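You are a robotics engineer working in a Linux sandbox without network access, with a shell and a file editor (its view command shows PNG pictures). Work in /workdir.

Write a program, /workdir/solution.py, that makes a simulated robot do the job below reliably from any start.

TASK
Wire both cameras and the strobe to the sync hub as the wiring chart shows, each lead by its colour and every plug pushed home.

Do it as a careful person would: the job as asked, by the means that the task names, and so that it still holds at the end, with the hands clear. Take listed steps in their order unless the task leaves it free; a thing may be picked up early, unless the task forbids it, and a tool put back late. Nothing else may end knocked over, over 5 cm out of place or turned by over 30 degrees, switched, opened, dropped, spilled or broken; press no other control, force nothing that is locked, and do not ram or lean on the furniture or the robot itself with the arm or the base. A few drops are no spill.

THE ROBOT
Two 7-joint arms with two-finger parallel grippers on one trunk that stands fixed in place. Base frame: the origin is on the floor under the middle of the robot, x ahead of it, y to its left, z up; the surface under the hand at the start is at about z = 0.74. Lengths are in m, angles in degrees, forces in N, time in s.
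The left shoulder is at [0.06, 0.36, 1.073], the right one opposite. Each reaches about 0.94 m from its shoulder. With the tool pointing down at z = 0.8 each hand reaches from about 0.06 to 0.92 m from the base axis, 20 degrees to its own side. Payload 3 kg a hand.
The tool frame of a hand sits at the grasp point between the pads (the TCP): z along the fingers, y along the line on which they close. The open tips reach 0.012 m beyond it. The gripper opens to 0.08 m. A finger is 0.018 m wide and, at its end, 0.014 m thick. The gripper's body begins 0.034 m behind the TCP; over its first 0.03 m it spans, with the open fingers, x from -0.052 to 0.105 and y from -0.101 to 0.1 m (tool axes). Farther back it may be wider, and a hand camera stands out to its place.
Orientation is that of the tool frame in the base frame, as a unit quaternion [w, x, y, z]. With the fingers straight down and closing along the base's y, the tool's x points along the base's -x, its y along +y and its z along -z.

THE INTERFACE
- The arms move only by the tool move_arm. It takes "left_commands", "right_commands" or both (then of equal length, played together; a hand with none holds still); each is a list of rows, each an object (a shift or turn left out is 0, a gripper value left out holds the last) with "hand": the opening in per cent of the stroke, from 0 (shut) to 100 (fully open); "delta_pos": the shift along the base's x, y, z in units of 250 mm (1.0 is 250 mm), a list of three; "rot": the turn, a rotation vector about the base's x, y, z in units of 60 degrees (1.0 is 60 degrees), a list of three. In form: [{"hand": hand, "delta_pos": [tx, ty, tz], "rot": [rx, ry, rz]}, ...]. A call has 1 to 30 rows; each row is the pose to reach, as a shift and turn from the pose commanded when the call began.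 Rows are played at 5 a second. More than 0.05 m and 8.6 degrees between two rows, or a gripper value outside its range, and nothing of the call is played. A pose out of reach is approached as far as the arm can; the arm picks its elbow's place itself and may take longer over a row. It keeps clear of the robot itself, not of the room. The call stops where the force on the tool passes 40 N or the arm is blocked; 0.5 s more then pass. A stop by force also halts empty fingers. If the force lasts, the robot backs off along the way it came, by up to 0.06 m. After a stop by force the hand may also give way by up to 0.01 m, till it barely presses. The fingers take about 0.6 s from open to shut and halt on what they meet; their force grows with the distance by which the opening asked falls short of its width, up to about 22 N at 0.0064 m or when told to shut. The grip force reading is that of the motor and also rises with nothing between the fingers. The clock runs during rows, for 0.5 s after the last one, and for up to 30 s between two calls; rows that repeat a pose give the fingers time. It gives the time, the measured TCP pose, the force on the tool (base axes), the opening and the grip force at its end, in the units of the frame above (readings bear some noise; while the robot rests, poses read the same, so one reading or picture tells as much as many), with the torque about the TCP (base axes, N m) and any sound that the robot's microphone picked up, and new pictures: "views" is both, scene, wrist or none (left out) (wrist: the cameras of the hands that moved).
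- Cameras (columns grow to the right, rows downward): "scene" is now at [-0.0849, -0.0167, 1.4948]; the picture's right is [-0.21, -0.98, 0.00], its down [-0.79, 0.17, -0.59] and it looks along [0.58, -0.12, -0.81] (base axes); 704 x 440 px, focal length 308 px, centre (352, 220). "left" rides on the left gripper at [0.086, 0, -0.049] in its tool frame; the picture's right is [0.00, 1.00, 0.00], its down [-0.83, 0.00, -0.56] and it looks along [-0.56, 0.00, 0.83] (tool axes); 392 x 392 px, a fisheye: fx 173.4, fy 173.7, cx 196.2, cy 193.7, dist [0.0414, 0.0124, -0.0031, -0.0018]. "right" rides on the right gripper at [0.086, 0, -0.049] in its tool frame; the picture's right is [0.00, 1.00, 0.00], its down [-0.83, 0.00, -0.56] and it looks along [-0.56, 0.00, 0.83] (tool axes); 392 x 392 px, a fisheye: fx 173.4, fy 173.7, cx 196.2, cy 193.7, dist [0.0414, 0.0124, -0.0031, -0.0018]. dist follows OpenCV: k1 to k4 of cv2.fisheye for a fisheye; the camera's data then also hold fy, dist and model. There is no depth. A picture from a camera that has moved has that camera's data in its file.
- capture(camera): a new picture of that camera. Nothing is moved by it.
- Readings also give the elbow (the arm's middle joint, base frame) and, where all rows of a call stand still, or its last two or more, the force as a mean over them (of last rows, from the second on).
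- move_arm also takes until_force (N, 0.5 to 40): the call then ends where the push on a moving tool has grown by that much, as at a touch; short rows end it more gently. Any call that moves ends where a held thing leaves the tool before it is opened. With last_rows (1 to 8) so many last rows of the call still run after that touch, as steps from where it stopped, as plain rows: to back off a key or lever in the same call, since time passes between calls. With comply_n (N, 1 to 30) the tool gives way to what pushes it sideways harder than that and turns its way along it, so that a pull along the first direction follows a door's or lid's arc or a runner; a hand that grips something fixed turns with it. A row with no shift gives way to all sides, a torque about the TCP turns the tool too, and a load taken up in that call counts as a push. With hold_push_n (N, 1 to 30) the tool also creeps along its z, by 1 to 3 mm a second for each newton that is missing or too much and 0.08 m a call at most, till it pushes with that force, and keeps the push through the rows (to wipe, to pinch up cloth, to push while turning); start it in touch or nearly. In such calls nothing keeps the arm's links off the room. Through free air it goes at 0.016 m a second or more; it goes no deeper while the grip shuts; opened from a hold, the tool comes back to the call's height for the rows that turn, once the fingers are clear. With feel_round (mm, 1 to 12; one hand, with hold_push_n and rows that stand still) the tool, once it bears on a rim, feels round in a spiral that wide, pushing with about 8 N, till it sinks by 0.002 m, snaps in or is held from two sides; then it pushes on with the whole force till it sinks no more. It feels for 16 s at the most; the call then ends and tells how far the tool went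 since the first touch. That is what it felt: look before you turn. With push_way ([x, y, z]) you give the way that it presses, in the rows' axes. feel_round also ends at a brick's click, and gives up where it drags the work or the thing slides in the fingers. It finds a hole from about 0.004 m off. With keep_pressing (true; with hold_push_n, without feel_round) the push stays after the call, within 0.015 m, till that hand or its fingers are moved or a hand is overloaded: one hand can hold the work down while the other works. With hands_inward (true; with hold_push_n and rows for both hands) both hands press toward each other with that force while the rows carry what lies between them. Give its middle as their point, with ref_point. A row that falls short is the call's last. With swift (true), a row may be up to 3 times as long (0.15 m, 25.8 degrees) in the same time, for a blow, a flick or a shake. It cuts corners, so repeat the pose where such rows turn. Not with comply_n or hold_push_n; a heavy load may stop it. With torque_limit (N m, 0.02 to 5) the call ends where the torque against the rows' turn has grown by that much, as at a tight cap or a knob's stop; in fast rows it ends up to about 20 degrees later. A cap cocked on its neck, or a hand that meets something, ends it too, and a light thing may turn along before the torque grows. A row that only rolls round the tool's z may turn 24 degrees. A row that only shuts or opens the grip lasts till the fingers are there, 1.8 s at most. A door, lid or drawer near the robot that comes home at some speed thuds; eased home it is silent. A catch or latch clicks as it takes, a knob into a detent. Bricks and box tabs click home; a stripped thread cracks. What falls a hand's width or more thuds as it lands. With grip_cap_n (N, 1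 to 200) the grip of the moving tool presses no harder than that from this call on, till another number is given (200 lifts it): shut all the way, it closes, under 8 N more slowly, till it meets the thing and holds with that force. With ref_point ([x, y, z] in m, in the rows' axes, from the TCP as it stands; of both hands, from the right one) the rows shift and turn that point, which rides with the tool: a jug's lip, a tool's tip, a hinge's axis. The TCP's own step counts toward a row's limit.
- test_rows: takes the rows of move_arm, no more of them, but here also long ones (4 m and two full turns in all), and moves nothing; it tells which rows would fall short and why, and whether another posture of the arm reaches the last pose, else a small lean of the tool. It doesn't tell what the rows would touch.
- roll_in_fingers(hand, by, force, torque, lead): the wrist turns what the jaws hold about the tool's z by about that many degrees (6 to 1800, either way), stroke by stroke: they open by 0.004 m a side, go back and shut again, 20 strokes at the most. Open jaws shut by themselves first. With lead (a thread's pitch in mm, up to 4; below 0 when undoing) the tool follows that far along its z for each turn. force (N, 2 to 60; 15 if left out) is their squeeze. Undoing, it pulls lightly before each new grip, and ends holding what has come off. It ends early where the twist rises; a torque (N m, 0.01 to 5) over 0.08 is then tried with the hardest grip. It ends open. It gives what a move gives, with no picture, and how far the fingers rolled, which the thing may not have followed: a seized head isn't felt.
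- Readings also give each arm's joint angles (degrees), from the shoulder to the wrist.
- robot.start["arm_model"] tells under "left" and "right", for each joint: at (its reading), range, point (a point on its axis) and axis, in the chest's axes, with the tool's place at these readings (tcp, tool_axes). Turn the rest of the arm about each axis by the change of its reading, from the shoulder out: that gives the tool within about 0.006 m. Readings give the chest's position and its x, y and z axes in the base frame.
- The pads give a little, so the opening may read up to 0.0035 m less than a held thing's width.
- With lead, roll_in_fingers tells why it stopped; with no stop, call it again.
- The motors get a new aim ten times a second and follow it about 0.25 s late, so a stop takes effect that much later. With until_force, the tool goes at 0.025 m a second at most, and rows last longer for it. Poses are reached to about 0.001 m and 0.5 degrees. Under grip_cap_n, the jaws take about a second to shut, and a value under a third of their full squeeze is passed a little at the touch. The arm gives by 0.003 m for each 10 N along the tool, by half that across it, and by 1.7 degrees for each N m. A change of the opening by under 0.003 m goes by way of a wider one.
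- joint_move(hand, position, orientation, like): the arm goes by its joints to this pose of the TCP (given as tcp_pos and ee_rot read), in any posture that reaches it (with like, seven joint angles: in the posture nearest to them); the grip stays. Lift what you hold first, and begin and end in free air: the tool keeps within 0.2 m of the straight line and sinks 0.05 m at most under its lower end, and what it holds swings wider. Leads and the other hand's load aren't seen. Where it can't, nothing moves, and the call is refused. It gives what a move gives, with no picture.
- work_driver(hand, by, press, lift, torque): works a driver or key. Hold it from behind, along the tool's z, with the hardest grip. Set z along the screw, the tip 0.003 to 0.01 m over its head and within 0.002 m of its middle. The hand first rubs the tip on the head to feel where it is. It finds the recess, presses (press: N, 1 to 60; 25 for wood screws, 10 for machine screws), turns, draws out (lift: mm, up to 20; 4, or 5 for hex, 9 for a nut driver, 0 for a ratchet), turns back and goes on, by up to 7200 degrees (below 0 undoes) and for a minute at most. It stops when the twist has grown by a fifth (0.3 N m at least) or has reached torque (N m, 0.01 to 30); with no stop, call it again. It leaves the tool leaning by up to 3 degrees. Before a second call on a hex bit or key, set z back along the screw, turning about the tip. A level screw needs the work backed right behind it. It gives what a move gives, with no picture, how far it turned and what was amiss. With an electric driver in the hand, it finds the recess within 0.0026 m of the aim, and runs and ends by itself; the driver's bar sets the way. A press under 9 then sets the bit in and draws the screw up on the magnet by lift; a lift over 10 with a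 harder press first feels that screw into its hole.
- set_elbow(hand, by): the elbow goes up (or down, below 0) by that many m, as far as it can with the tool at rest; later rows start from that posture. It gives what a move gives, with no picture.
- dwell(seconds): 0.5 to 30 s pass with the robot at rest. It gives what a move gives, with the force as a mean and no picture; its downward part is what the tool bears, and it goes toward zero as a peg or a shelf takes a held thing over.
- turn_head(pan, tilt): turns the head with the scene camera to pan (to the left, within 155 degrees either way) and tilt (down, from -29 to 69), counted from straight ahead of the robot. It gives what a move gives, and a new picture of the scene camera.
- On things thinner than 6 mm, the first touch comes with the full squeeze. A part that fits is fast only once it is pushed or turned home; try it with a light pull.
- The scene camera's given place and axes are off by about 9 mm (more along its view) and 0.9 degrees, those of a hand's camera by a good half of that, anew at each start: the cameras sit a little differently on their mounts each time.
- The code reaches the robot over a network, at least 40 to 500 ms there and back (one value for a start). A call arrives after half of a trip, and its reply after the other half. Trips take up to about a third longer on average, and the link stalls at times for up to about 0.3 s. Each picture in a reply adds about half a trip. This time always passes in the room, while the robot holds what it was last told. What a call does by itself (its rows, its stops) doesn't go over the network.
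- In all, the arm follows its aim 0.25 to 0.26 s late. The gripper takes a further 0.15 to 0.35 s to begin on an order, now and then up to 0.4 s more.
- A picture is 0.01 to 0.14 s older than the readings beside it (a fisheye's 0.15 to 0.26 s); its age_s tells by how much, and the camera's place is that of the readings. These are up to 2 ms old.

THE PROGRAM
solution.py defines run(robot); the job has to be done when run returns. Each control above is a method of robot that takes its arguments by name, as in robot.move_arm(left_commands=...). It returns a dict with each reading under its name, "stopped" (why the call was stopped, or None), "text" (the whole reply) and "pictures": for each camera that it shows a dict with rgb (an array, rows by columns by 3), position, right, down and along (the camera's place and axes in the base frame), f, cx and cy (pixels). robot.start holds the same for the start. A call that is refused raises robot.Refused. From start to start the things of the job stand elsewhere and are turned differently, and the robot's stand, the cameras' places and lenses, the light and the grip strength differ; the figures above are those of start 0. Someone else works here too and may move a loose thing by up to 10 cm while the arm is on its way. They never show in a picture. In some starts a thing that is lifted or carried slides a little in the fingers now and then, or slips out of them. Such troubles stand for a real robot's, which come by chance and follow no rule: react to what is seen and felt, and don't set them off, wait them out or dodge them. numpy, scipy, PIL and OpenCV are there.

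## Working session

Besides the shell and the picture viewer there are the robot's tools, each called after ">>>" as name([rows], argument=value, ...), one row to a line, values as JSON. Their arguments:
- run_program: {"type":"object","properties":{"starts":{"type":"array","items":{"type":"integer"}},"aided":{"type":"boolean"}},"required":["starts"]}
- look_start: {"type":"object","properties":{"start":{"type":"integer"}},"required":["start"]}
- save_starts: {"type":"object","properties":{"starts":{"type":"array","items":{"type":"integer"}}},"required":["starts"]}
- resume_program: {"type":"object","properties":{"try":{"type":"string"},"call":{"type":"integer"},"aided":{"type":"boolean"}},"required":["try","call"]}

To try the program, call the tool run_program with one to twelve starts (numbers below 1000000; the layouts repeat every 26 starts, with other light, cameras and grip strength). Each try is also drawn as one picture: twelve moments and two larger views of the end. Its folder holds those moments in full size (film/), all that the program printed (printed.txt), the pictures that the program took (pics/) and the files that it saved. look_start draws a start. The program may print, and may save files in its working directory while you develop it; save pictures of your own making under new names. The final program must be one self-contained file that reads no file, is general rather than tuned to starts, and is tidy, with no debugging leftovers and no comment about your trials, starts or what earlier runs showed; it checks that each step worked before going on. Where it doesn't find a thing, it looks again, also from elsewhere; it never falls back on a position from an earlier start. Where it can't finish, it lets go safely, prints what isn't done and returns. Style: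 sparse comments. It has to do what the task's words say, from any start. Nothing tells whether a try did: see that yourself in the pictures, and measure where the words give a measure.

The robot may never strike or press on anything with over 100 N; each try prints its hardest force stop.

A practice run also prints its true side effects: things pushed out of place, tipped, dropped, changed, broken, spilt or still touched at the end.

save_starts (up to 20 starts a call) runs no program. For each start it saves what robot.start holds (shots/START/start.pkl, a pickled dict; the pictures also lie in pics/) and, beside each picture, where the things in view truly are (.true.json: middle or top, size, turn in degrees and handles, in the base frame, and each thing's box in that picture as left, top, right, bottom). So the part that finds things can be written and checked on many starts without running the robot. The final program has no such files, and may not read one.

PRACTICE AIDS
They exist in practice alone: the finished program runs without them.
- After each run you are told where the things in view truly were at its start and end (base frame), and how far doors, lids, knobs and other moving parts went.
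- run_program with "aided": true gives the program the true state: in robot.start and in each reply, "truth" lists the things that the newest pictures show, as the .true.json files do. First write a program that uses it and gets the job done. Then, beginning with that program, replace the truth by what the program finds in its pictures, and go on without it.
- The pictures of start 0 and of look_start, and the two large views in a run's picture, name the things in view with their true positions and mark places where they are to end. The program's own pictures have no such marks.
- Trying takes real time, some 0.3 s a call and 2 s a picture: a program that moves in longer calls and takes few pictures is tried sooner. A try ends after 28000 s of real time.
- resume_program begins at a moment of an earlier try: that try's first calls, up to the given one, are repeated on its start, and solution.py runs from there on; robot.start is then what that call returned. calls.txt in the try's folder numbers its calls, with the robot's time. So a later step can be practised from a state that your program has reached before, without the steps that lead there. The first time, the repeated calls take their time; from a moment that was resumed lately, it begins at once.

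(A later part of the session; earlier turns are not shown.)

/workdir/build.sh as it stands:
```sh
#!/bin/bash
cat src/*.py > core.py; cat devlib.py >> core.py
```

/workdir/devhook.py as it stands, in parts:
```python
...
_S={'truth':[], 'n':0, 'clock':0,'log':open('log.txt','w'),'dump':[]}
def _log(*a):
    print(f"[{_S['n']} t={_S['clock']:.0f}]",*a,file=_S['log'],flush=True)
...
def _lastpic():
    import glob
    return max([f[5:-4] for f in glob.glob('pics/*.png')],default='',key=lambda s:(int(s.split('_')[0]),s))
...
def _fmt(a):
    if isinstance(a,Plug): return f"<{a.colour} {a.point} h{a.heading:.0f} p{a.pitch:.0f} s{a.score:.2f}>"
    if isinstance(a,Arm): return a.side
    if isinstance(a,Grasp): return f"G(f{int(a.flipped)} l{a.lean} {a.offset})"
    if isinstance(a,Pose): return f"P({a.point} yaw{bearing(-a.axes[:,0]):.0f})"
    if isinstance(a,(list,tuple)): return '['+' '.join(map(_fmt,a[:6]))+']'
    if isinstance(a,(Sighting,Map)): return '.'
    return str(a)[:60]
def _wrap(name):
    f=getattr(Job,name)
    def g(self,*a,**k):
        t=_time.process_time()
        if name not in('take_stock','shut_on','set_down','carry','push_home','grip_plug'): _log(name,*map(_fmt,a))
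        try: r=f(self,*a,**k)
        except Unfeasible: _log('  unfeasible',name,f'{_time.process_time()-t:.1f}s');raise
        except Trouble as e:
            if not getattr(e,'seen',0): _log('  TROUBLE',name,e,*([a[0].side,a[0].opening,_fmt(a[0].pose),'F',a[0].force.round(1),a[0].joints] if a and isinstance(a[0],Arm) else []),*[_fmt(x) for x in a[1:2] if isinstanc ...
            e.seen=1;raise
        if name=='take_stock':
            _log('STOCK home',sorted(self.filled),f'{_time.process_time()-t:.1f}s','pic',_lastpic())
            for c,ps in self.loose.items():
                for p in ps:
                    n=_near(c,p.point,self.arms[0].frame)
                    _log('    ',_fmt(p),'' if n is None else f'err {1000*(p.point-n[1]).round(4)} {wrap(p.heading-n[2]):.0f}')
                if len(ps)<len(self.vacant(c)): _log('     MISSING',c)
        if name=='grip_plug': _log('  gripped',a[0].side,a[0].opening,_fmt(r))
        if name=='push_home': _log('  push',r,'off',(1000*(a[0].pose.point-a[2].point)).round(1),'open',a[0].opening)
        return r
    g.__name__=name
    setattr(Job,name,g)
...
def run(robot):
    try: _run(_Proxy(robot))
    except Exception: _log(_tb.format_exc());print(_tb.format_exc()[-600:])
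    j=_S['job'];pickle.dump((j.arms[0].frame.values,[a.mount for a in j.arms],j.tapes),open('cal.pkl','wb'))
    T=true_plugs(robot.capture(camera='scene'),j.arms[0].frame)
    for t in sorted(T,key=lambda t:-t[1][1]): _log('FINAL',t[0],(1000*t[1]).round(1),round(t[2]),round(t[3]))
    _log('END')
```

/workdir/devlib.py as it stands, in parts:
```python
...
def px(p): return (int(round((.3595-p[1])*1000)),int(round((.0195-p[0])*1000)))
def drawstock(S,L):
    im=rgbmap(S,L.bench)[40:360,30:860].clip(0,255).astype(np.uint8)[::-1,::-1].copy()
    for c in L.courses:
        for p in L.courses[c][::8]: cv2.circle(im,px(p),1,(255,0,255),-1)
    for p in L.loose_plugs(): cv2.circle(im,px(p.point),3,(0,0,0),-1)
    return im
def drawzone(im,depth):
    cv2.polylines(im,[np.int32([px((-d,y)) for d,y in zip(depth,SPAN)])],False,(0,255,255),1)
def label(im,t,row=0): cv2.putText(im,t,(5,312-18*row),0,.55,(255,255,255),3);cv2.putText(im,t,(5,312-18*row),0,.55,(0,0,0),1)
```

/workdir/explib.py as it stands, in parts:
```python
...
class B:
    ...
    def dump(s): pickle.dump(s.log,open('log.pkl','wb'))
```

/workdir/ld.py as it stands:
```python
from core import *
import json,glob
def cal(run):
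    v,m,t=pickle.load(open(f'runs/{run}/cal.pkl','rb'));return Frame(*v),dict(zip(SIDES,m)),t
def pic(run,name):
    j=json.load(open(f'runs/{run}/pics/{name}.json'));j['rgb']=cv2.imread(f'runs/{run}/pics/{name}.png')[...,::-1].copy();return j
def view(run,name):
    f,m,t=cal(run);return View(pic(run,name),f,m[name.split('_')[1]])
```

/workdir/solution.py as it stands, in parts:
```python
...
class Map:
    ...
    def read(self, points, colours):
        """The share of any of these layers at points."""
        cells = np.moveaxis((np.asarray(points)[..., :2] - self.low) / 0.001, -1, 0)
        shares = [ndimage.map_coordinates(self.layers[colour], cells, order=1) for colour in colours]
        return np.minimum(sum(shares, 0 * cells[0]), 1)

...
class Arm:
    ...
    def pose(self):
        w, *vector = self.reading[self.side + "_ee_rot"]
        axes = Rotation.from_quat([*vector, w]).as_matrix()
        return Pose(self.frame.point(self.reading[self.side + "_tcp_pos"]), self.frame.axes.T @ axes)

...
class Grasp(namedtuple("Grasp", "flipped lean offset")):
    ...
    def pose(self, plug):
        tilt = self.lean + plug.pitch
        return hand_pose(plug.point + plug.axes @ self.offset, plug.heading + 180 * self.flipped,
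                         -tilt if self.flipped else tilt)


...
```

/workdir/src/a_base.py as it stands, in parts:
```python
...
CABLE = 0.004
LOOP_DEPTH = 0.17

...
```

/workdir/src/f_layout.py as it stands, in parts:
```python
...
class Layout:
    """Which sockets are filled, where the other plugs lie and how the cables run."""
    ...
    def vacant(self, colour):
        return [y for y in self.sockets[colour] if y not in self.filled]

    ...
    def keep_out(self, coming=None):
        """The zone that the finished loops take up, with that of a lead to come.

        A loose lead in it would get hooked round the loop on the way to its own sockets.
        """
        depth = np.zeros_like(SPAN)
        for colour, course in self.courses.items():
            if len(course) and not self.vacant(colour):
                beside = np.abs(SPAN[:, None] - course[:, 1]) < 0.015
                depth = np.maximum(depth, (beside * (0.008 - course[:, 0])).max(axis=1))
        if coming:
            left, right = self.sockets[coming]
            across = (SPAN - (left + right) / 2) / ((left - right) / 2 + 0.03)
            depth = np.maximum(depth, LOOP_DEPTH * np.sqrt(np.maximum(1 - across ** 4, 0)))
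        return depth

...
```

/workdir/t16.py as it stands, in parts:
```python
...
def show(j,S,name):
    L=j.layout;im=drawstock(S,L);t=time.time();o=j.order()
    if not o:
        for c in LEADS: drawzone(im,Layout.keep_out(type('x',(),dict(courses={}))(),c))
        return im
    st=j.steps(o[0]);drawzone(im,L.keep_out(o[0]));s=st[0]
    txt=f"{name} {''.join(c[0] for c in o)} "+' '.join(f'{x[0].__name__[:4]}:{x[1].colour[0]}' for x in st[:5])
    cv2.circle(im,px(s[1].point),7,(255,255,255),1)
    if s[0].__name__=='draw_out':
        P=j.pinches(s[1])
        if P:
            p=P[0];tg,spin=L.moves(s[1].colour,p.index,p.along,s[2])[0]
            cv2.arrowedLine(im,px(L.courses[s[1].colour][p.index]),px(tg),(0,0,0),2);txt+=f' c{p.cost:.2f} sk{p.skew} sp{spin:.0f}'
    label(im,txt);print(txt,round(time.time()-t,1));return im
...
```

View /workdir/v/a.png

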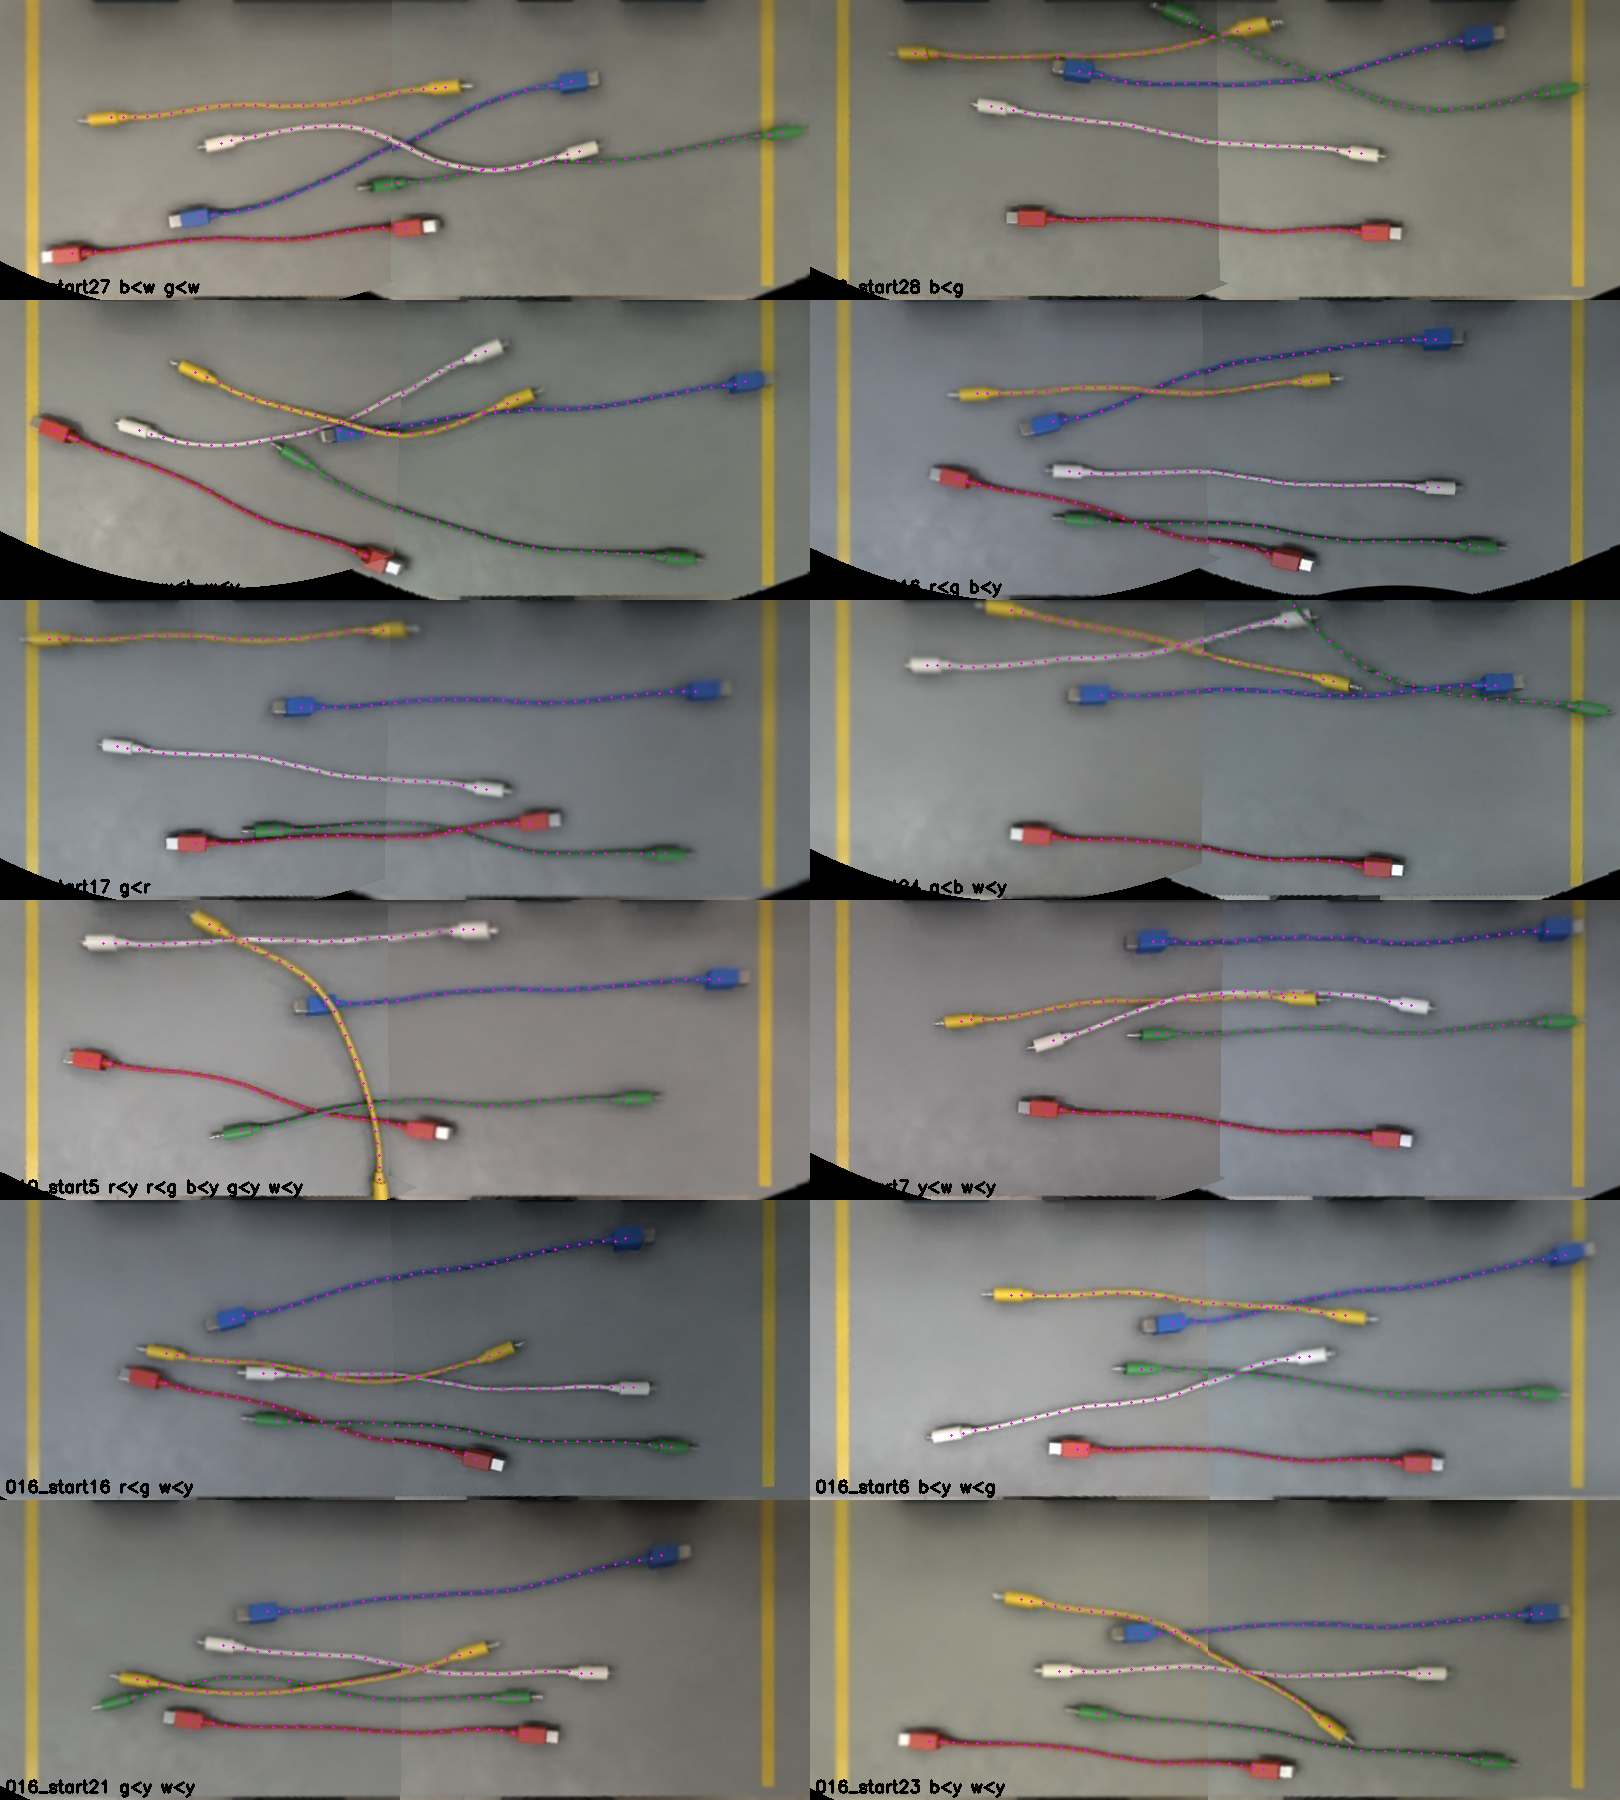

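```bash
cd /workdir && sed -i "s/dict(courses={})/dict(courses={},sockets=SOCK)/" t16.py && python t16.py >/dev/null && echo ok
```

```text
ok
```

View /workdir/v/a.png

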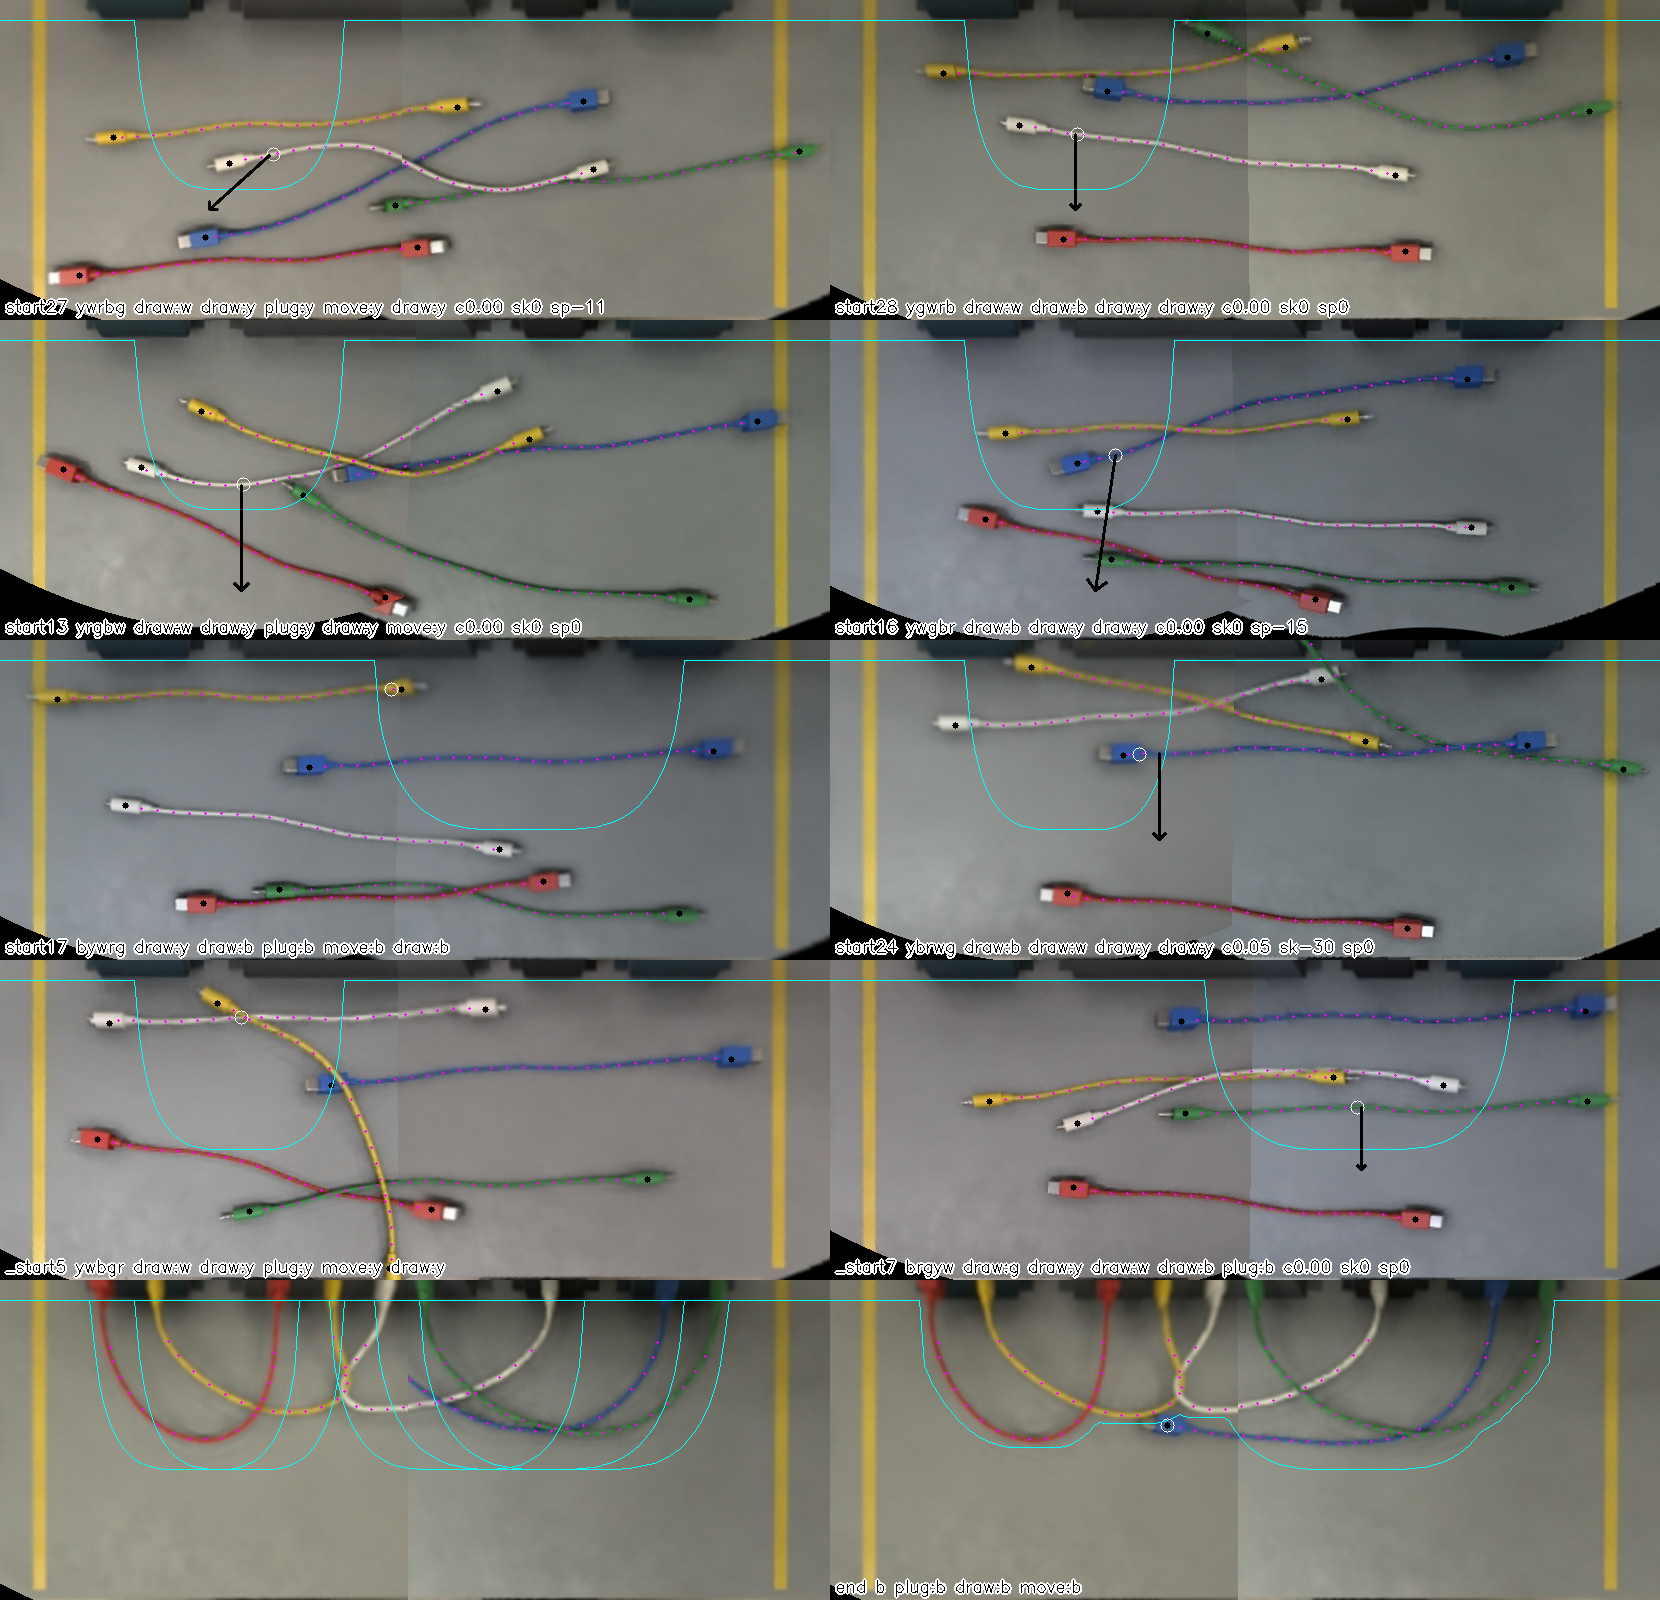

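```bash
cd /workdir && python - <<'E'
p='/workdir/src/a_base.py';s=open(p).read()
s=s.replace("LOOP_DEPTH = 0.17","LOOP_DEPTH = 0.16");open(p,'w').write(s)
p='/workdir/src/f_layout.py';s=open(p).read()
s=s.replace("""((left - right) / 2 + 0.03)
            depth = np.maximum(depth, LOOP_DEPTH * np.sqrt(np.maximum(1 - across ** 4, 0)))""","""((left - right) / 2 + 0.025)
            depth = np.maximum(depth, LOOP_DEPTH * np.sqrt(np.maximum(1 - np.abs(across) ** 3, 0)))""");open(p,'w').write(s)
p='/workdir/devhook.py';s=open(p).read()
s=s.replace("""    if isinstance(a,(Sighting,Map)): return '.'""","""    if isinstance(a,(Sighting,Map,np.ndarray)): return '.'""")
s=s.replace("""            _log('STOCK home',sorted(self.filled),f'{_time.process_time()-t:.1f}s','pic',_lastpic())
            for c,ps in self.loose.items():""","""            _flush();_S['k']=_S.get('k',-1)+1;L=self.layout;_S['im']=drawstock(_S['S'],L);_S['txt']=f"{_S['k']} "
            _S.setdefault('courses',[]).append(L.courses);_S.setdefault('acts',[]).append([])
            pickle.dump((_S['courses'],_S['acts']),open('courses.pkl','wb'))
            _log('STOCK',_S['k'],'home',len(L.filled),f'{_time.process_time()-t:.1f}s','pic',_lastpic())
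            for c,ps in L.loose.items():""")
s=s.replace("len(self.vacant(c))","len(L.vacant(c))")
s=s.replace("""        try: r=f(self,*a,**k)
""","""        if name=='set_down': cv2.circle(_S['im'],px(a[1].point),5,(0,0,0),2);_S['acts'][-1].append(('down',a[1]))
        if name=='lay_down': cv2.drawMarker(_S['im'],px(a[1].point),(0,0,0),0,12,2);_S['acts'][-1].append(('lay',a[1]))
        if name in('draw_out','plug_in','move_closer','rake'):
            _S['txt']+=f' {name[:4]}:{a[0].colour[0]}';cv2.circle(_S['im'],px(a[0].point),8,(255,255,255),1);_S['acts'][-1].append((name,a[0].colour))
            if name=='draw_out': drawzone(_S['im'],a[1])
        try: r=f(self,*a,**k)
""")
s=s.replace("""except Unfeasible: _log(""","""except Unfeasible: _S['txt']+='x';_log(""")
s=s.replace("""            e.seen=1;raise""","""            if not getattr(e,'seen',0): _S['txt']+=' !'+str(e)[:40]
            e.seen=1;raise""")
s=s.replace("""        if name=='grip_plug':""","""        if name=='set_down' and 'cable' in a[2]: _log('  down',a[0].side,_fmt(a[1]),'open',round(a[0].opening,4),'off',(1000*(a[0].pose.point-a[1].point)).round(1))
        if name=='grip_plug':""")
s=s.replace("""def _wrap(name):""","""def _flush():
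    if 'im' in _S: label(_S['im'],_S['txt']);cv2.imwrite(f"stock{_S['k']:02d}.jpg",_S['im'][...,::-1])
_li=Layout.__init__
def _l(self,a,b,S): _S['S']=S;_li(self,a,b,S)
Layout.__init__=_l
def _wrap(name):""")
s=s.replace("""    j=_S['job'];pickle""","""    _flush();j=_S['job'];pickle""")
open(p,'w').write(s)
E
cat > dev.sh <<'E'
#!/bin/bash
./build.sh; cat src/*.py devlib.py devhook.py > solution.py; [ -n "$1" ] && echo "STEP_LIMIT=$1" >> solution.py; python -c "compile(open('solution.py').read(),'s','exec')"
E
cat > sh.py <<'E'
import sys,glob,cv2,numpy as np
# sh.py run from to [cols scale]
r=sys.argv[1];fs=sorted(glob.glob(f'runs/{r}/stock*.jpg'))[int(sys.argv[2]):int(sys.argv[3])]
cols=int(sys.argv[4]) if len(sys.argv)>4 else 3;k=float(sys.argv[5]) if len(sys.argv)>5 else .68
ims=[cv2.resize(cv2.imread(f),None,fx=k,fy=k,interpolation=cv2.INTER_AREA) for f in fs]
while len(ims)%cols: ims.append(0*ims[0])
cv2.imwrite(sys.argv[6] if len(sys.argv)>6 else 'v/a.png',np.vstack([np.hstack(ims[i:i+cols]) for i in range(0,len(ims),cols)]))
E
./dev.sh 9
```

```text
(no output)
```

>>> run_program(starts=[17,3,24,5,12,7,18,22], aided=true)

```text
start 17: the program ran to its end; ended at 100 s after 49 calls; force stops 0; side effects: none; picture: runs/019_start17/film.png
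truly, at the start (base frame, m): red lead middle [0.358, 0.034, 0.744]; red plug middle [0.352, 0.207, 0.747], turned 0.0 degrees; red plug middle [0.373, -0.139, 0.747], turned -174.0 degrees; green lead middle [0.355, -0.071, 0.743]; green plug middle [0.364, 0.131, 0.746], turned 2.0 degrees; green plug middle [0.34, -0.273, 0.746], turned 180.0 degrees; white lead middle [0.427, 0.093, 0.743]; white plug middle [0.448, 0.279, 0.746], turned -7.0 degrees; white plug middle [0.405, -0.092, 0.746], turned 173.0 degrees; blue lead middle [0.495, -0.102, 0.743]; blue plug middle [0.487, 0.102, 0.747], turned 2.0 degrees; blue plug middle [0.503, -0.305, 0.747], turned -178.0 degrees; yellow lead middle [0.559, 0.178, 0.743]; yellow plug middle [0.555, 0.352, 0.746], turned 1.0 degrees; yellow plug middle [0.564, 0.004, 0.746], turned -179.0 degrees; logger battery middle [0.555, -0.48, 0.748], turned 7.0 degrees
truly, at the end (base frame, m): red lead middle [0.358, 0.034, 0.744]; red plug middle [0.352, 0.207, 0.747], turned 0.0 degrees; red plug middle [0.373, -0.139, 0.747], turned -174.0 degrees; green lead middle [0.355, -0.071, 0.743]; green plug middle [0.364, 0.131, 0.746], turned 2.0 degrees; green plug middle [0.34, -0.273, 0.746], turned 180.0 degrees; white lead middle [0.427, 0.093, 0.743]; white plug middle [0.448, 0.279, 0.746], turned -7.0 degrees; white plug middle [0.405, -0.092, 0.746], turned 173.0 degrees; blue lead middle [0.481, -0.12, 0.743]; blue plug middle [0.466, 0.082, 0.747], turned 0.0 degrees; blue plug middle [0.506, -0.322, 0.747], turned -175.0 degrees; yellow lead middle [0.559, 0.178, 0.743]; yellow plug middle [0.555, 0.352, 0.746], turned 1.0 degrees; yellow plug middle [0.564, 0.004, 0.746], turned -179.0 degrees; lens middle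 [0.465, 0.455, 0.759], turned 90.0 degrees
Traceback (most recent call last):
  File "solution.py", line 1544, in run
    try: _run(_Proxy(robot))
         ~~~~^^^^^^^^^^^^^^^
  File "solution.py", line 1414, in run
    job.work()
    ~~~~~~~~^^
  File "solution.py", line 1397, in work
    self.take_stock()
    ~~~~~~~~~~~~~~~^^
  File "solution.py", line 1510, in g
    pickle.dump((_S['courses'],_S['acts']),open('courses.pkl','wb'))
    ~~~~~~~~~~~^^^^^^^^^^^^^^^^^^^^^^^^^^^^^^^^^^^^^^^^^^^^^^^^^^^^^
_pickle.PicklingError: Can't pickle <class '<run_path>.Pose'>: import of module '<run_path>' failed

start 3: the program ran to its end; ended at 96 s after 49 calls; force stops 0; side effects: none; picture: runs/019_start3/film.png
truly, at the start (base frame, m): red lead middle [0.378, 0.202, 0.745]; red plug middle [0.386, 0.375, 0.747], turned -4.0 degrees; red plug middle [0.351, 0.031, 0.748], turned 161.0 degrees; green lead middle [0.361, -0.048, 0.744]; green plug middle [0.365, 0.156, 0.746], turned 1.0 degrees; green plug middle [0.359, -0.252, 0.746], turned -179.0 degrees; white lead middle [0.471, 0.085, 0.743]; white plug middle [0.433, 0.268, 0.746], turned 12.0 degrees; white plug middle [0.508, -0.098, 0.746], turned -168.0 degrees; blue lead middle [0.374, 0.016, 0.743]; blue plug middle [0.317, 0.21, 0.747], turned 13.0 degrees; blue plug middle [0.424, -0.181, 0.747], turned -166.0 degrees; yellow lead middle [0.52, 0.201, 0.743]; yellow plug middle [0.526, 0.375, 0.746], turned -2.0 degrees; yellow plug middle [0.516, 0.027, 0.746], turned 178.0 degrees; lens middle [0.415, 0.505, 0.759], turned 90.0 degrees
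truly, at the end (base frame, m): red lead middle [0.376, 0.202, 0.744]; red plug middle [0.386, 0.375, 0.747], turned -4.0 degrees; red plug middle [0.351, 0.031, 0.748], turned 161.0 degrees; green lead middle [0.361, -0.048, 0.744]; green plug middle [0.361, 0.155, 0.746], turned 2.0 degrees; green plug middle [0.355, -0.252, 0.746], turned -179.0 degrees; white lead middle [0.423, 0.089, 0.743]; white plug middle [0.389, 0.271, 0.747], turned 0.0 degrees; white plug middle [0.502, -0.077, 0.747], turned -148.0 degrees; blue lead middle [0.374, 0.016, 0.743]; blue plug middle [0.317, 0.21, 0.747], turned 13.0 degrees; blue plug middle [0.424, -0.181, 0.747], turned -166.0 degrees; yellow lead middle [0.52, 0.201, 0.743]; yellow plug middle [0.526, 0.375, 0.746], turned -2.0 degrees; yellow plug middle [0.516, 0.027, 0.746], turned 178.0 degrees; lens middle [0.415, 0.505, 0.759], turned 90.0 degrees
truly, parts that move: tag box left inner wall turns from 90 (shut) to 0 (open) degrees: 0 at the start, 0 to 0 on the way, 0 at the end
Traceback (most recent call last):
  File "solution.py", line 1544, in run
    try: _run(_Proxy(robot))
         ~~~~^^^^^^^^^^^^^^^
  File "solution.py", line 1414, in run
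    job.work()
    ~~~~~~~~^^
  File "solution.py", line 1397, in work
    self.take_stock()
    ~~~~~~~~~~~~~~~^^
  File "solution.py", line 1510, in g
    pickle.dump((_S['courses'],_S['acts']),open('courses.pkl','wb'))
    ~~~~~~~~~~~^^^^^^^^^^^^^^^^^^^^^^^^^^^^^^^^^^^^^^^^^^^^^^^^^^^^^
_pickle.PicklingError: Can't pickle <class '<run_path>.Pose'>: import of module '<run_path>' failed

start 24: the program ran to its end; ended at 111 s after 56 calls; force stops 0; side effects: none; picture: runs/019_start24/film.png
truly, at the start (base frame, m): red lead middle [0.293, -0.049, 0.743]; red plug middle [0.31, 0.123, 0.747], turned -5.0 degrees; red plug middle [0.277, -0.222, 0.747], turned 175.0 degrees; green lead middle [0.476, -0.242, 0.765]; green plug middle [0.572, -0.092, 0.834], turned 2.0 degrees; green plug middle [0.435, -0.433, 0.746], turned 170.0 degrees; white lead middle [0.494, 0.044, 0.743]; white plug middle [0.479, 0.23, 0.746], turned 0.0 degrees; white plug middle [0.524, -0.14, 0.746], turned -172.0 degrees; blue lead middle [0.453, -0.136, 0.743]; blue plug middle [0.448, 0.067, 0.747], turned 2.0 degrees; blue plug middle [0.459, -0.339, 0.747], turned -177.0 degrees; yellow lead middle [0.5, -0.011, 0.744]; yellow plug middle [0.536, 0.159, 0.746], turned -10.0 degrees; yellow plug middle [0.461, -0.18, 0.746], turned 166.0 degrees; wiring chart middle [0.812, 0.082, 0.873], turned -90.0 degrees
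truly, at the end (base frame, m): red lead middle [0.293, -0.049, 0.743]; red plug middle [0.31, 0.123, 0.747], turned -5.0 degrees; red plug middle [0.277, -0.222, 0.747], turned 175.0 degrees; green lead middle [0.431, -0.233, 0.744]; green plug middle [0.366, -0.045, 0.746], turned 25.0 degrees; green plug middle [0.428, -0.432, 0.746], turned 170.0 degrees; white lead middle [0.494, 0.044, 0.743]; white plug middle [0.479, 0.23, 0.746], turned 0.0 degrees; white plug middle [0.524, -0.14, 0.746], turned -172.0 degrees; blue lead middle [0.452, -0.136, 0.743]; blue plug middle [0.448, 0.067, 0.747], turned 2.0 degrees; blue plug middle [0.46, -0.338, 0.747], turned -169.0 degrees; yellow lead middle [0.5, -0.011, 0.744]; yellow plug middle [0.536, 0.159, 0.746], turned -10.0 degrees; yellow plug middle [0.461, -0.18, 0.746], turned 166.0 degrees; lens middle [0.415, 0.405, 0.759], turned 90.0 degrees
Traceback (most recent call last):
  File "solution.py", line 1544, in run
    try: _run(_Proxy(robot))
         ~~~~^^^^^^^^^^^^^^^
  File "solution.py", line 1414, in run
    job.work()
    ~~~~~~~~^^
  File "solution.py", line 1397, in work
    self.take_stock()
    ~~~~~~~~~~~~~~~^^
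  File "solution.py", line 1510, in g
    pickle.dump((_S['courses'],_S['acts']),open('courses.pkl','wb'))
    ~~~~~~~~~~~^^^^^^^^^^^^^^^^^^^^^^^^^^^^^^^^^^^^^^^^^^^^^^^^^^^^^
_pickle.PicklingError: Can't pickle <class '<run_path>.Pose'>: import of module '<run_path>' failed

start 5: the program ran to its end; ended at 89 s after 44 calls; force stops 0; side effects: none; picture: runs/019_start5/film.png
truly, at the start (base frame, m): red lead middle [0.501, 0.088, 0.743]; red plug middle [0.533, 0.258, 0.747], turned -9.0 degrees; red plug middle [0.464, -0.081, 0.747], turned 172.0 degrees; green lead middle [0.487, -0.089, 0.744]; green plug middle [0.461, 0.112, 0.746], turned 11.0 degrees; green plug middle [0.496, -0.293, 0.746], turned -177.0 degrees; white lead middle [0.656, 0.057, 0.743]; white plug middle [0.65, 0.244, 0.746], turned 0.0 degrees; white plug middle [0.663, -0.13, 0.746], turned -178.0 degrees; blue lead middle [0.605, -0.173, 0.743]; blue plug middle [0.588, 0.03, 0.747], turned 5.0 degrees; blue plug middle [0.615, -0.376, 0.747], turned -179.0 degrees; yellow lead middle [0.556, 0.022, 0.75]; yellow plug middle [0.671, 0.142, 0.746], turned -26.0 degrees; yellow plug middle [0.397, -0.033, 0.746], turned 91.0 degrees; lens middle [0.565, 0.405, 0.759], turned 90.0 degrees
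truly, at the end (base frame, m): red lead middle [0.501, 0.088, 0.743]; red plug middle [0.533, 0.258, 0.747], turned -9.0 degrees; red plug middle [0.464, -0.081, 0.747], turned 172.0 degrees; green lead middle [0.487, -0.089, 0.744]; green plug middle [0.461, 0.112, 0.746], turned 11.0 degrees; green plug middle [0.496, -0.293, 0.746], turned -177.0 degrees; white lead middle [0.655, 0.056, 0.743]; white plug middle [0.651, 0.243, 0.747], turned -1.0 degrees; white plug middle [0.664, -0.13, 0.747], turned -178.0 degrees; blue lead middle [0.605, -0.173, 0.743]; blue plug middle [0.586, 0.03, 0.747], turned 6.0 degrees; blue plug middle [0.615, -0.376, 0.747], turned -179.0 degrees; yellow lead middle [0.557, 0.021, 0.75]; yellow plug middle [0.67, 0.143, 0.746], turned -27.0 degrees; yellow plug middle [0.399, -0.038, 0.746], turned 94.0 degrees; lens middle [0.565, 0.405, 0.759], turned 90.0 degrees
Setback: something is in the way at the yellow cable.
Traceback (most recent call last):
  File "solution.py", line 1544, in run
    try: _run(_Proxy(robot))
         ~~~~^^^^^^^^^^^^^^^
  File "solution.py", line 1414, in run
    job.work()
    ~~~~~~~~^^
  File "solution.py", line 1397, in work
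    self.take_stock()
    ~~~~~~~~~~~~~~~^^
  File "solution.py", line 1510, in g
    pickle.dump((_S['courses'],_S['acts']),open('courses.pkl','wb'))
    ~~~~~~~~~~~^^^^^^^^^^^^^^^^^^^^^^^^^^^^^^^^^^^^^^^^^^^^^^^^^^^^^
_pickle.PicklingError: Can't pickle <class '<run_path>.Pose'>: import of module '<run_path>' failed

start 12: the program ran to its end; ended at 103 s after 49 calls; force stops 0; side effects: none; picture: runs/019_start12/film.png
truly, at the start (base frame, m): red lead middle [0.284, -0.026, 0.743]; red plug middle [0.288, 0.147, 0.747], turned -1.0 degrees; red plug middle [0.281, -0.2, 0.747], turned 179.0 degrees; green lead middle [0.324, -0.106, 0.743]; green plug middle [0.347, 0.097, 0.746], turned -6.0 degrees; green plug middle [0.303, -0.308, 0.746], turned 174.0 degrees; white lead middle [0.479, -0.02, 0.744]; white plug middle [0.46, 0.164, 0.746], turned -2.0 degrees; white plug middle [0.549, -0.189, 0.746], turned -145.0 degrees; blue lead middle [0.446, -0.195, 0.743]; blue plug middle [0.413, 0.006, 0.747], turned 9.0 degrees; blue plug middle [0.476, -0.396, 0.747], turned -172.0 degrees; yellow lead middle [0.468, -0.116, 0.744]; yellow plug middle [0.536, 0.042, 0.746], turned -15.0 degrees; yellow plug middle [0.363, -0.253, 0.746], turned 133.0 degrees; logger battery middle [0.505, -0.58, 0.748], turned 7.0 degrees
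truly, at the end (base frame, m): red lead middle [0.284, -0.026, 0.743]; red plug middle [0.288, 0.147, 0.747], turned -1.0 degrees; red plug middle [0.281, -0.2, 0.747], turned 179.0 degrees; green lead middle [0.324, -0.106, 0.743]; green plug middle [0.347, 0.097, 0.746], turned -6.0 degrees; green plug middle [0.303, -0.308, 0.746], turned 174.0 degrees; white lead middle [0.479, -0.02, 0.744]; white plug middle [0.46, 0.164, 0.746], turned -2.0 degrees; white plug middle [0.549, -0.189, 0.746], turned -145.0 degrees; blue lead middle [0.395, -0.168, 0.743]; blue plug middle [0.393, 0.025, 0.747], turned -22.0 degrees; blue plug middle [0.469, -0.354, 0.747], turned -158.0 degrees; yellow lead middle [0.466, -0.115, 0.743]; yellow plug middle [0.529, 0.043, 0.746], turned -12.0 degrees; yellow plug middle [0.362, -0.253, 0.746], turned 136.0 degrees; lens middle [0.415, 0.355, 0.759], turned 90.0 degrees
Traceback (most recent call last):
  File "solution.py", line 1544, in run
    try: _run(_Proxy(robot))
         ~~~~^^^^^^^^^^^^^^^
  File "solution.py", line 1414, in run
    job.work()
    ~~~~~~~~^^
  File "solution.py", line 1397, in work
    self.take_stock()
    ~~~~~~~~~~~~~~~^^
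  File "solution.py", line 1510, in g
    pickle.dump((_S['courses'],_S['acts']),open('courses.pkl','wb'))
    ~~~~~~~~~~~^^^^^^^^^^^^^^^^^^^^^^^^^^^^^^^^^^^^^^^^^^^^^^^^^^^^^
_pickle.PicklingError: Can't pickle <class '<run_path>.Pose'>: import of module '<run_path>' failed

start 7: the program ran to its end; ended at 114 s after 49 calls; force stops 0; side effects: none; picture: runs/019_start7/film.png
truly, at the start (base frame, m): red lead middle [0.321, 0.042, 0.743]; red plug middle [0.336, 0.215, 0.747], turned -5.0 degrees; red plug middle [0.306, -0.131, 0.747], turned 175.0 degrees; green lead middle [0.415, -0.099, 0.743]; green plug middle [0.41, 0.105, 0.746], turned 2.0 degrees; green plug middle [0.423, -0.303, 0.746], turned -178.0 degrees; white lead middle [0.443, 0.029, 0.744]; white plug middle [0.402, 0.209, 0.746], turned 17.0 degrees; white plug middle [0.439, -0.156, 0.746], turned 171.0 degrees; blue lead middle [0.507, -0.094, 0.743]; blue plug middle [0.501, 0.109, 0.747], turned 2.0 degrees; blue plug middle [0.514, -0.298, 0.747], turned -177.0 degrees; yellow lead middle [0.442, 0.126, 0.743]; yellow plug middle [0.423, 0.299, 0.746], turned 6.0 degrees; yellow plug middle [0.446, -0.048, 0.746], turned 177.0 degrees; wiring chart middle [0.745, 0.143, 0.873], turned -85.0 degrees
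truly, at the end (base frame, m): red lead middle [0.321, 0.042, 0.743]; red plug middle [0.334, 0.215, 0.747], turned -4.0 degrees; red plug middle [0.306, -0.131, 0.747], turned 175.0 degrees; green lead middle [0.415, -0.099, 0.743]; green plug middle [0.408, 0.105, 0.746], turned 3.0 degrees; green plug middle [0.421, -0.303, 0.746], turned -178.0 degrees; white lead middle [0.431, 0.026, 0.745]; white plug middle [0.394, 0.208, 0.747], turned -161.0 degrees; white plug middle [0.431, -0.158, 0.747], turned -12.0 degrees; blue lead middle [0.507, -0.094, 0.743]; blue plug middle [0.501, 0.109, 0.747], turned 2.0 degrees; blue plug middle [0.514, -0.298, 0.747], turned -177.0 degrees; yellow lead middle [0.412, 0.102, 0.745]; yellow plug middle [0.346, 0.261, 0.746], turned 21.0 degrees; yellow plug middle [0.437, -0.067, 0.746], turned 178.0 degrees; lens middle [0.415, 0.505, 0.759], turned 90.0 degrees
Traceback (most recent call last):
  File "solution.py", line 1544, in run
    try: _run(_Proxy(robot))
         ~~~~^^^^^^^^^^^^^^^
  File "solution.py", line 1414, in run
    job.work()
    ~~~~~~~~^^
  File "solution.py", line 1397, in work
    self.take_stock()
    ~~~~~~~~~~~~~~~^^
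  File "solution.py", line 1510, in g
    pickle.dump((_S['courses'],_S['acts']),open('courses.pkl','wb'))
    ~~~~~~~~~~~^^^^^^^^^^^^^^^^^^^^^^^^^^^^^^^^^^^^^^^^^^^^^^^^^^^^^
_pickle.PicklingError: Can't pickle <class '<run_path>.Pose'>: import of module '<run_path>' failed

start 18: the program ran to its end; ended at 110 s after 49 calls; force stops 0; side effects: none; picture: runs/019_start18/film.png
truly, at the start (base frame, m): red lead middle [0.366, 0.194, 0.743]; red plug middle [0.377, 0.367, 0.747], turned -3.0 degrees; red plug middle [0.349, 0.022, 0.747], turned 171.0 degrees; green lead middle [0.357, -0.007, 0.743]; green plug middle [0.39, 0.194, 0.746], turned -9.0 degrees; green plug middle [0.324, -0.208, 0.746], turned 171.0 degrees; white lead middle [0.446, 0.043, 0.744]; white plug middle [0.456, 0.23, 0.746], turned -1.0 degrees; white plug middle [0.445, -0.143, 0.746], turned -180.0 degrees; blue lead middle [0.465, 0.099, 0.743]; blue plug middle [0.435, 0.3, 0.747], turned 1.0 degrees; blue plug middle [0.5, -0.101, 0.747], turned -171.0 degrees; yellow lead middle [0.557, 0.23, 0.743]; yellow plug middle [0.568, 0.404, 0.746], turned -3.0 degrees; yellow plug middle [0.548, 0.057, 0.746], turned 177.0 degrees; lens middle [0.465, 0.505, 0.759], turned 90.0 degrees
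truly, at the end (base frame, m): red lead middle [0.366, 0.194, 0.743]; red plug middle [0.377, 0.367, 0.747], turned -3.0 degrees; red plug middle [0.349, 0.022, 0.747], turned 171.0 degrees; green lead middle [0.356, -0.007, 0.743]; green plug middle [0.382, 0.195, 0.746], turned -5.0 degrees; green plug middle [0.324, -0.208, 0.746], turned 171.0 degrees; white lead middle [0.417, 0.061, 0.744]; white plug middle [0.423, 0.247, 0.747], turned -8.0 degrees; white plug middle [0.439, -0.124, 0.747], turned -169.0 degrees; blue lead middle [0.429, 0.118, 0.743]; blue plug middle [0.426, 0.318, 0.747], turned -11.0 degrees; blue plug middle [0.49, -0.072, 0.747], turned -152.0 degrees; yellow lead middle [0.557, 0.23, 0.743]; yellow plug middle [0.568, 0.404, 0.746], turned -3.0 degrees; yellow plug middle [0.548, 0.057, 0.746], turned 177.0 degrees; lens middle [0.465, 0.505, 0.759], turned 90.0 degrees
truly, parts that move: tag box left front ear turns from 90 (shut) to 0 (open) degrees: -0 at the start, -0 to -0 on the way, -0 at the end
Traceback (most recent call last):
  File "solution.py", line 1544, in run
    try: _run(_Proxy(robot))
         ~~~~^^^^^^^^^^^^^^^
  File "solution.py", line 1414, in run
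    job.work()
    ~~~~~~~~^^
  File "solution.py", line 1397, in work
    self.take_stock()
    ~~~~~~~~~~~~~~~^^
  File "solution.py", line 1510, in g
    pickle.dump((_S['courses'],_S['acts']),open('courses.pkl','wb'))
    ~~~~~~~~~~~^^^^^^^^^^^^^^^^^^^^^^^^^^^^^^^^^^^^^^^^^^^^^^^^^^^^^
_pickle.PicklingError: Can't pickle <class '<run_path>.Pose'>: import of module '<run_path>' failed

start 22: the program ran to its end; ended at 100 s after 48 calls; force stops 0; side effects: none; picture: runs/019_start22/film.png
truly, at the start (base frame, m): red lead middle [0.368, 0.211, 0.743]; red plug middle [0.406, 0.38, 0.747], turned -13.0 degrees; red plug middle [0.331, 0.041, 0.747], turned 167.0 degrees; green lead middle [0.397, -0.008, 0.743]; green plug middle [0.412, 0.194, 0.746], turned -13.0 degrees; green plug middle [0.419, -0.21, 0.746], turned -174.0 degrees; white lead middle [0.524, 0.058, 0.743]; white plug middle [0.565, 0.239, 0.746], turned -18.0 degrees; white plug middle [0.508, -0.127, 0.746], turned 177.0 degrees; blue lead middle [0.556, -0.036, 0.743]; blue plug middle [0.574, 0.167, 0.747], turned -2.0 degrees; blue plug middle [0.54, -0.238, 0.747], turned 176.0 degrees; yellow lead middle [0.535, 0.167, 0.745]; yellow plug middle [0.519, 0.338, 0.746], turned -5.0 degrees; yellow plug middle [0.585, 0.001, 0.746], turned -163.0 degrees; lens middle [0.465, 0.505, 0.759], turned 90.0 degrees
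truly, at the end (base frame, m): red lead middle [0.368, 0.211, 0.743]; red plug middle [0.406, 0.38, 0.747], turned -13.0 degrees; red plug middle [0.331, 0.041, 0.747], turned 167.0 degrees; green lead middle [0.396, -0.008, 0.743]; green plug middle [0.408, 0.194, 0.746], turned -12.0 degrees; green plug middle [0.415, -0.211, 0.746], turned -174.0 degrees; white lead middle [0.389, 0.066, 0.745]; white plug middle [0.384, 0.243, 0.747], turned -10.0 degrees; white plug middle [0.491, -0.068, 0.747], turned -118.0 degrees; blue lead middle [0.553, -0.035, 0.743]; blue plug middle [0.574, 0.167, 0.747], turned -7.0 degrees; blue plug middle [0.54, -0.238, 0.747], turned 176.0 degrees; yellow lead middle [0.385, 0.148, 0.747]; yellow plug middle [0.4, 0.299, 0.746], turned 149.0 degrees; yellow plug middle [0.492, 0.034, 0.746], turned 63.0 degrees; lens middle [0.465, 0.505, 0.759], turned 90.0 degrees
truly, parts that move: tag box left front ear turns from 90 (shut) to 0 (open) degrees: -0 at the start, -0 to -0 on the way, -0 at the end
Traceback (most recent call last):
  File "solution.py", line 1544, in run
    try: _run(_Proxy(robot))
         ~~~~^^^^^^^^^^^^^^^
  File "solution.py", line 1414, in run
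    job.work()
    ~~~~~~~~^^
  File "solution.py", line 1397, in work
    self.take_stock()
    ~~~~~~~~~~~~~~~^^
  File "solution.py", line 1510, in g
    pickle.dump((_S['courses'],_S['acts']),open('courses.pkl','wb'))
    ~~~~~~~~~~~^^^^^^^^^^^^^^^^^^^^^^^^^^^^^^^^^^^^^^^^^^^^^^^^^^^^^
_pickle.PicklingError: Can't pickle <class '<run_path>.Pose'>: import of module '<run_path>' failed
```

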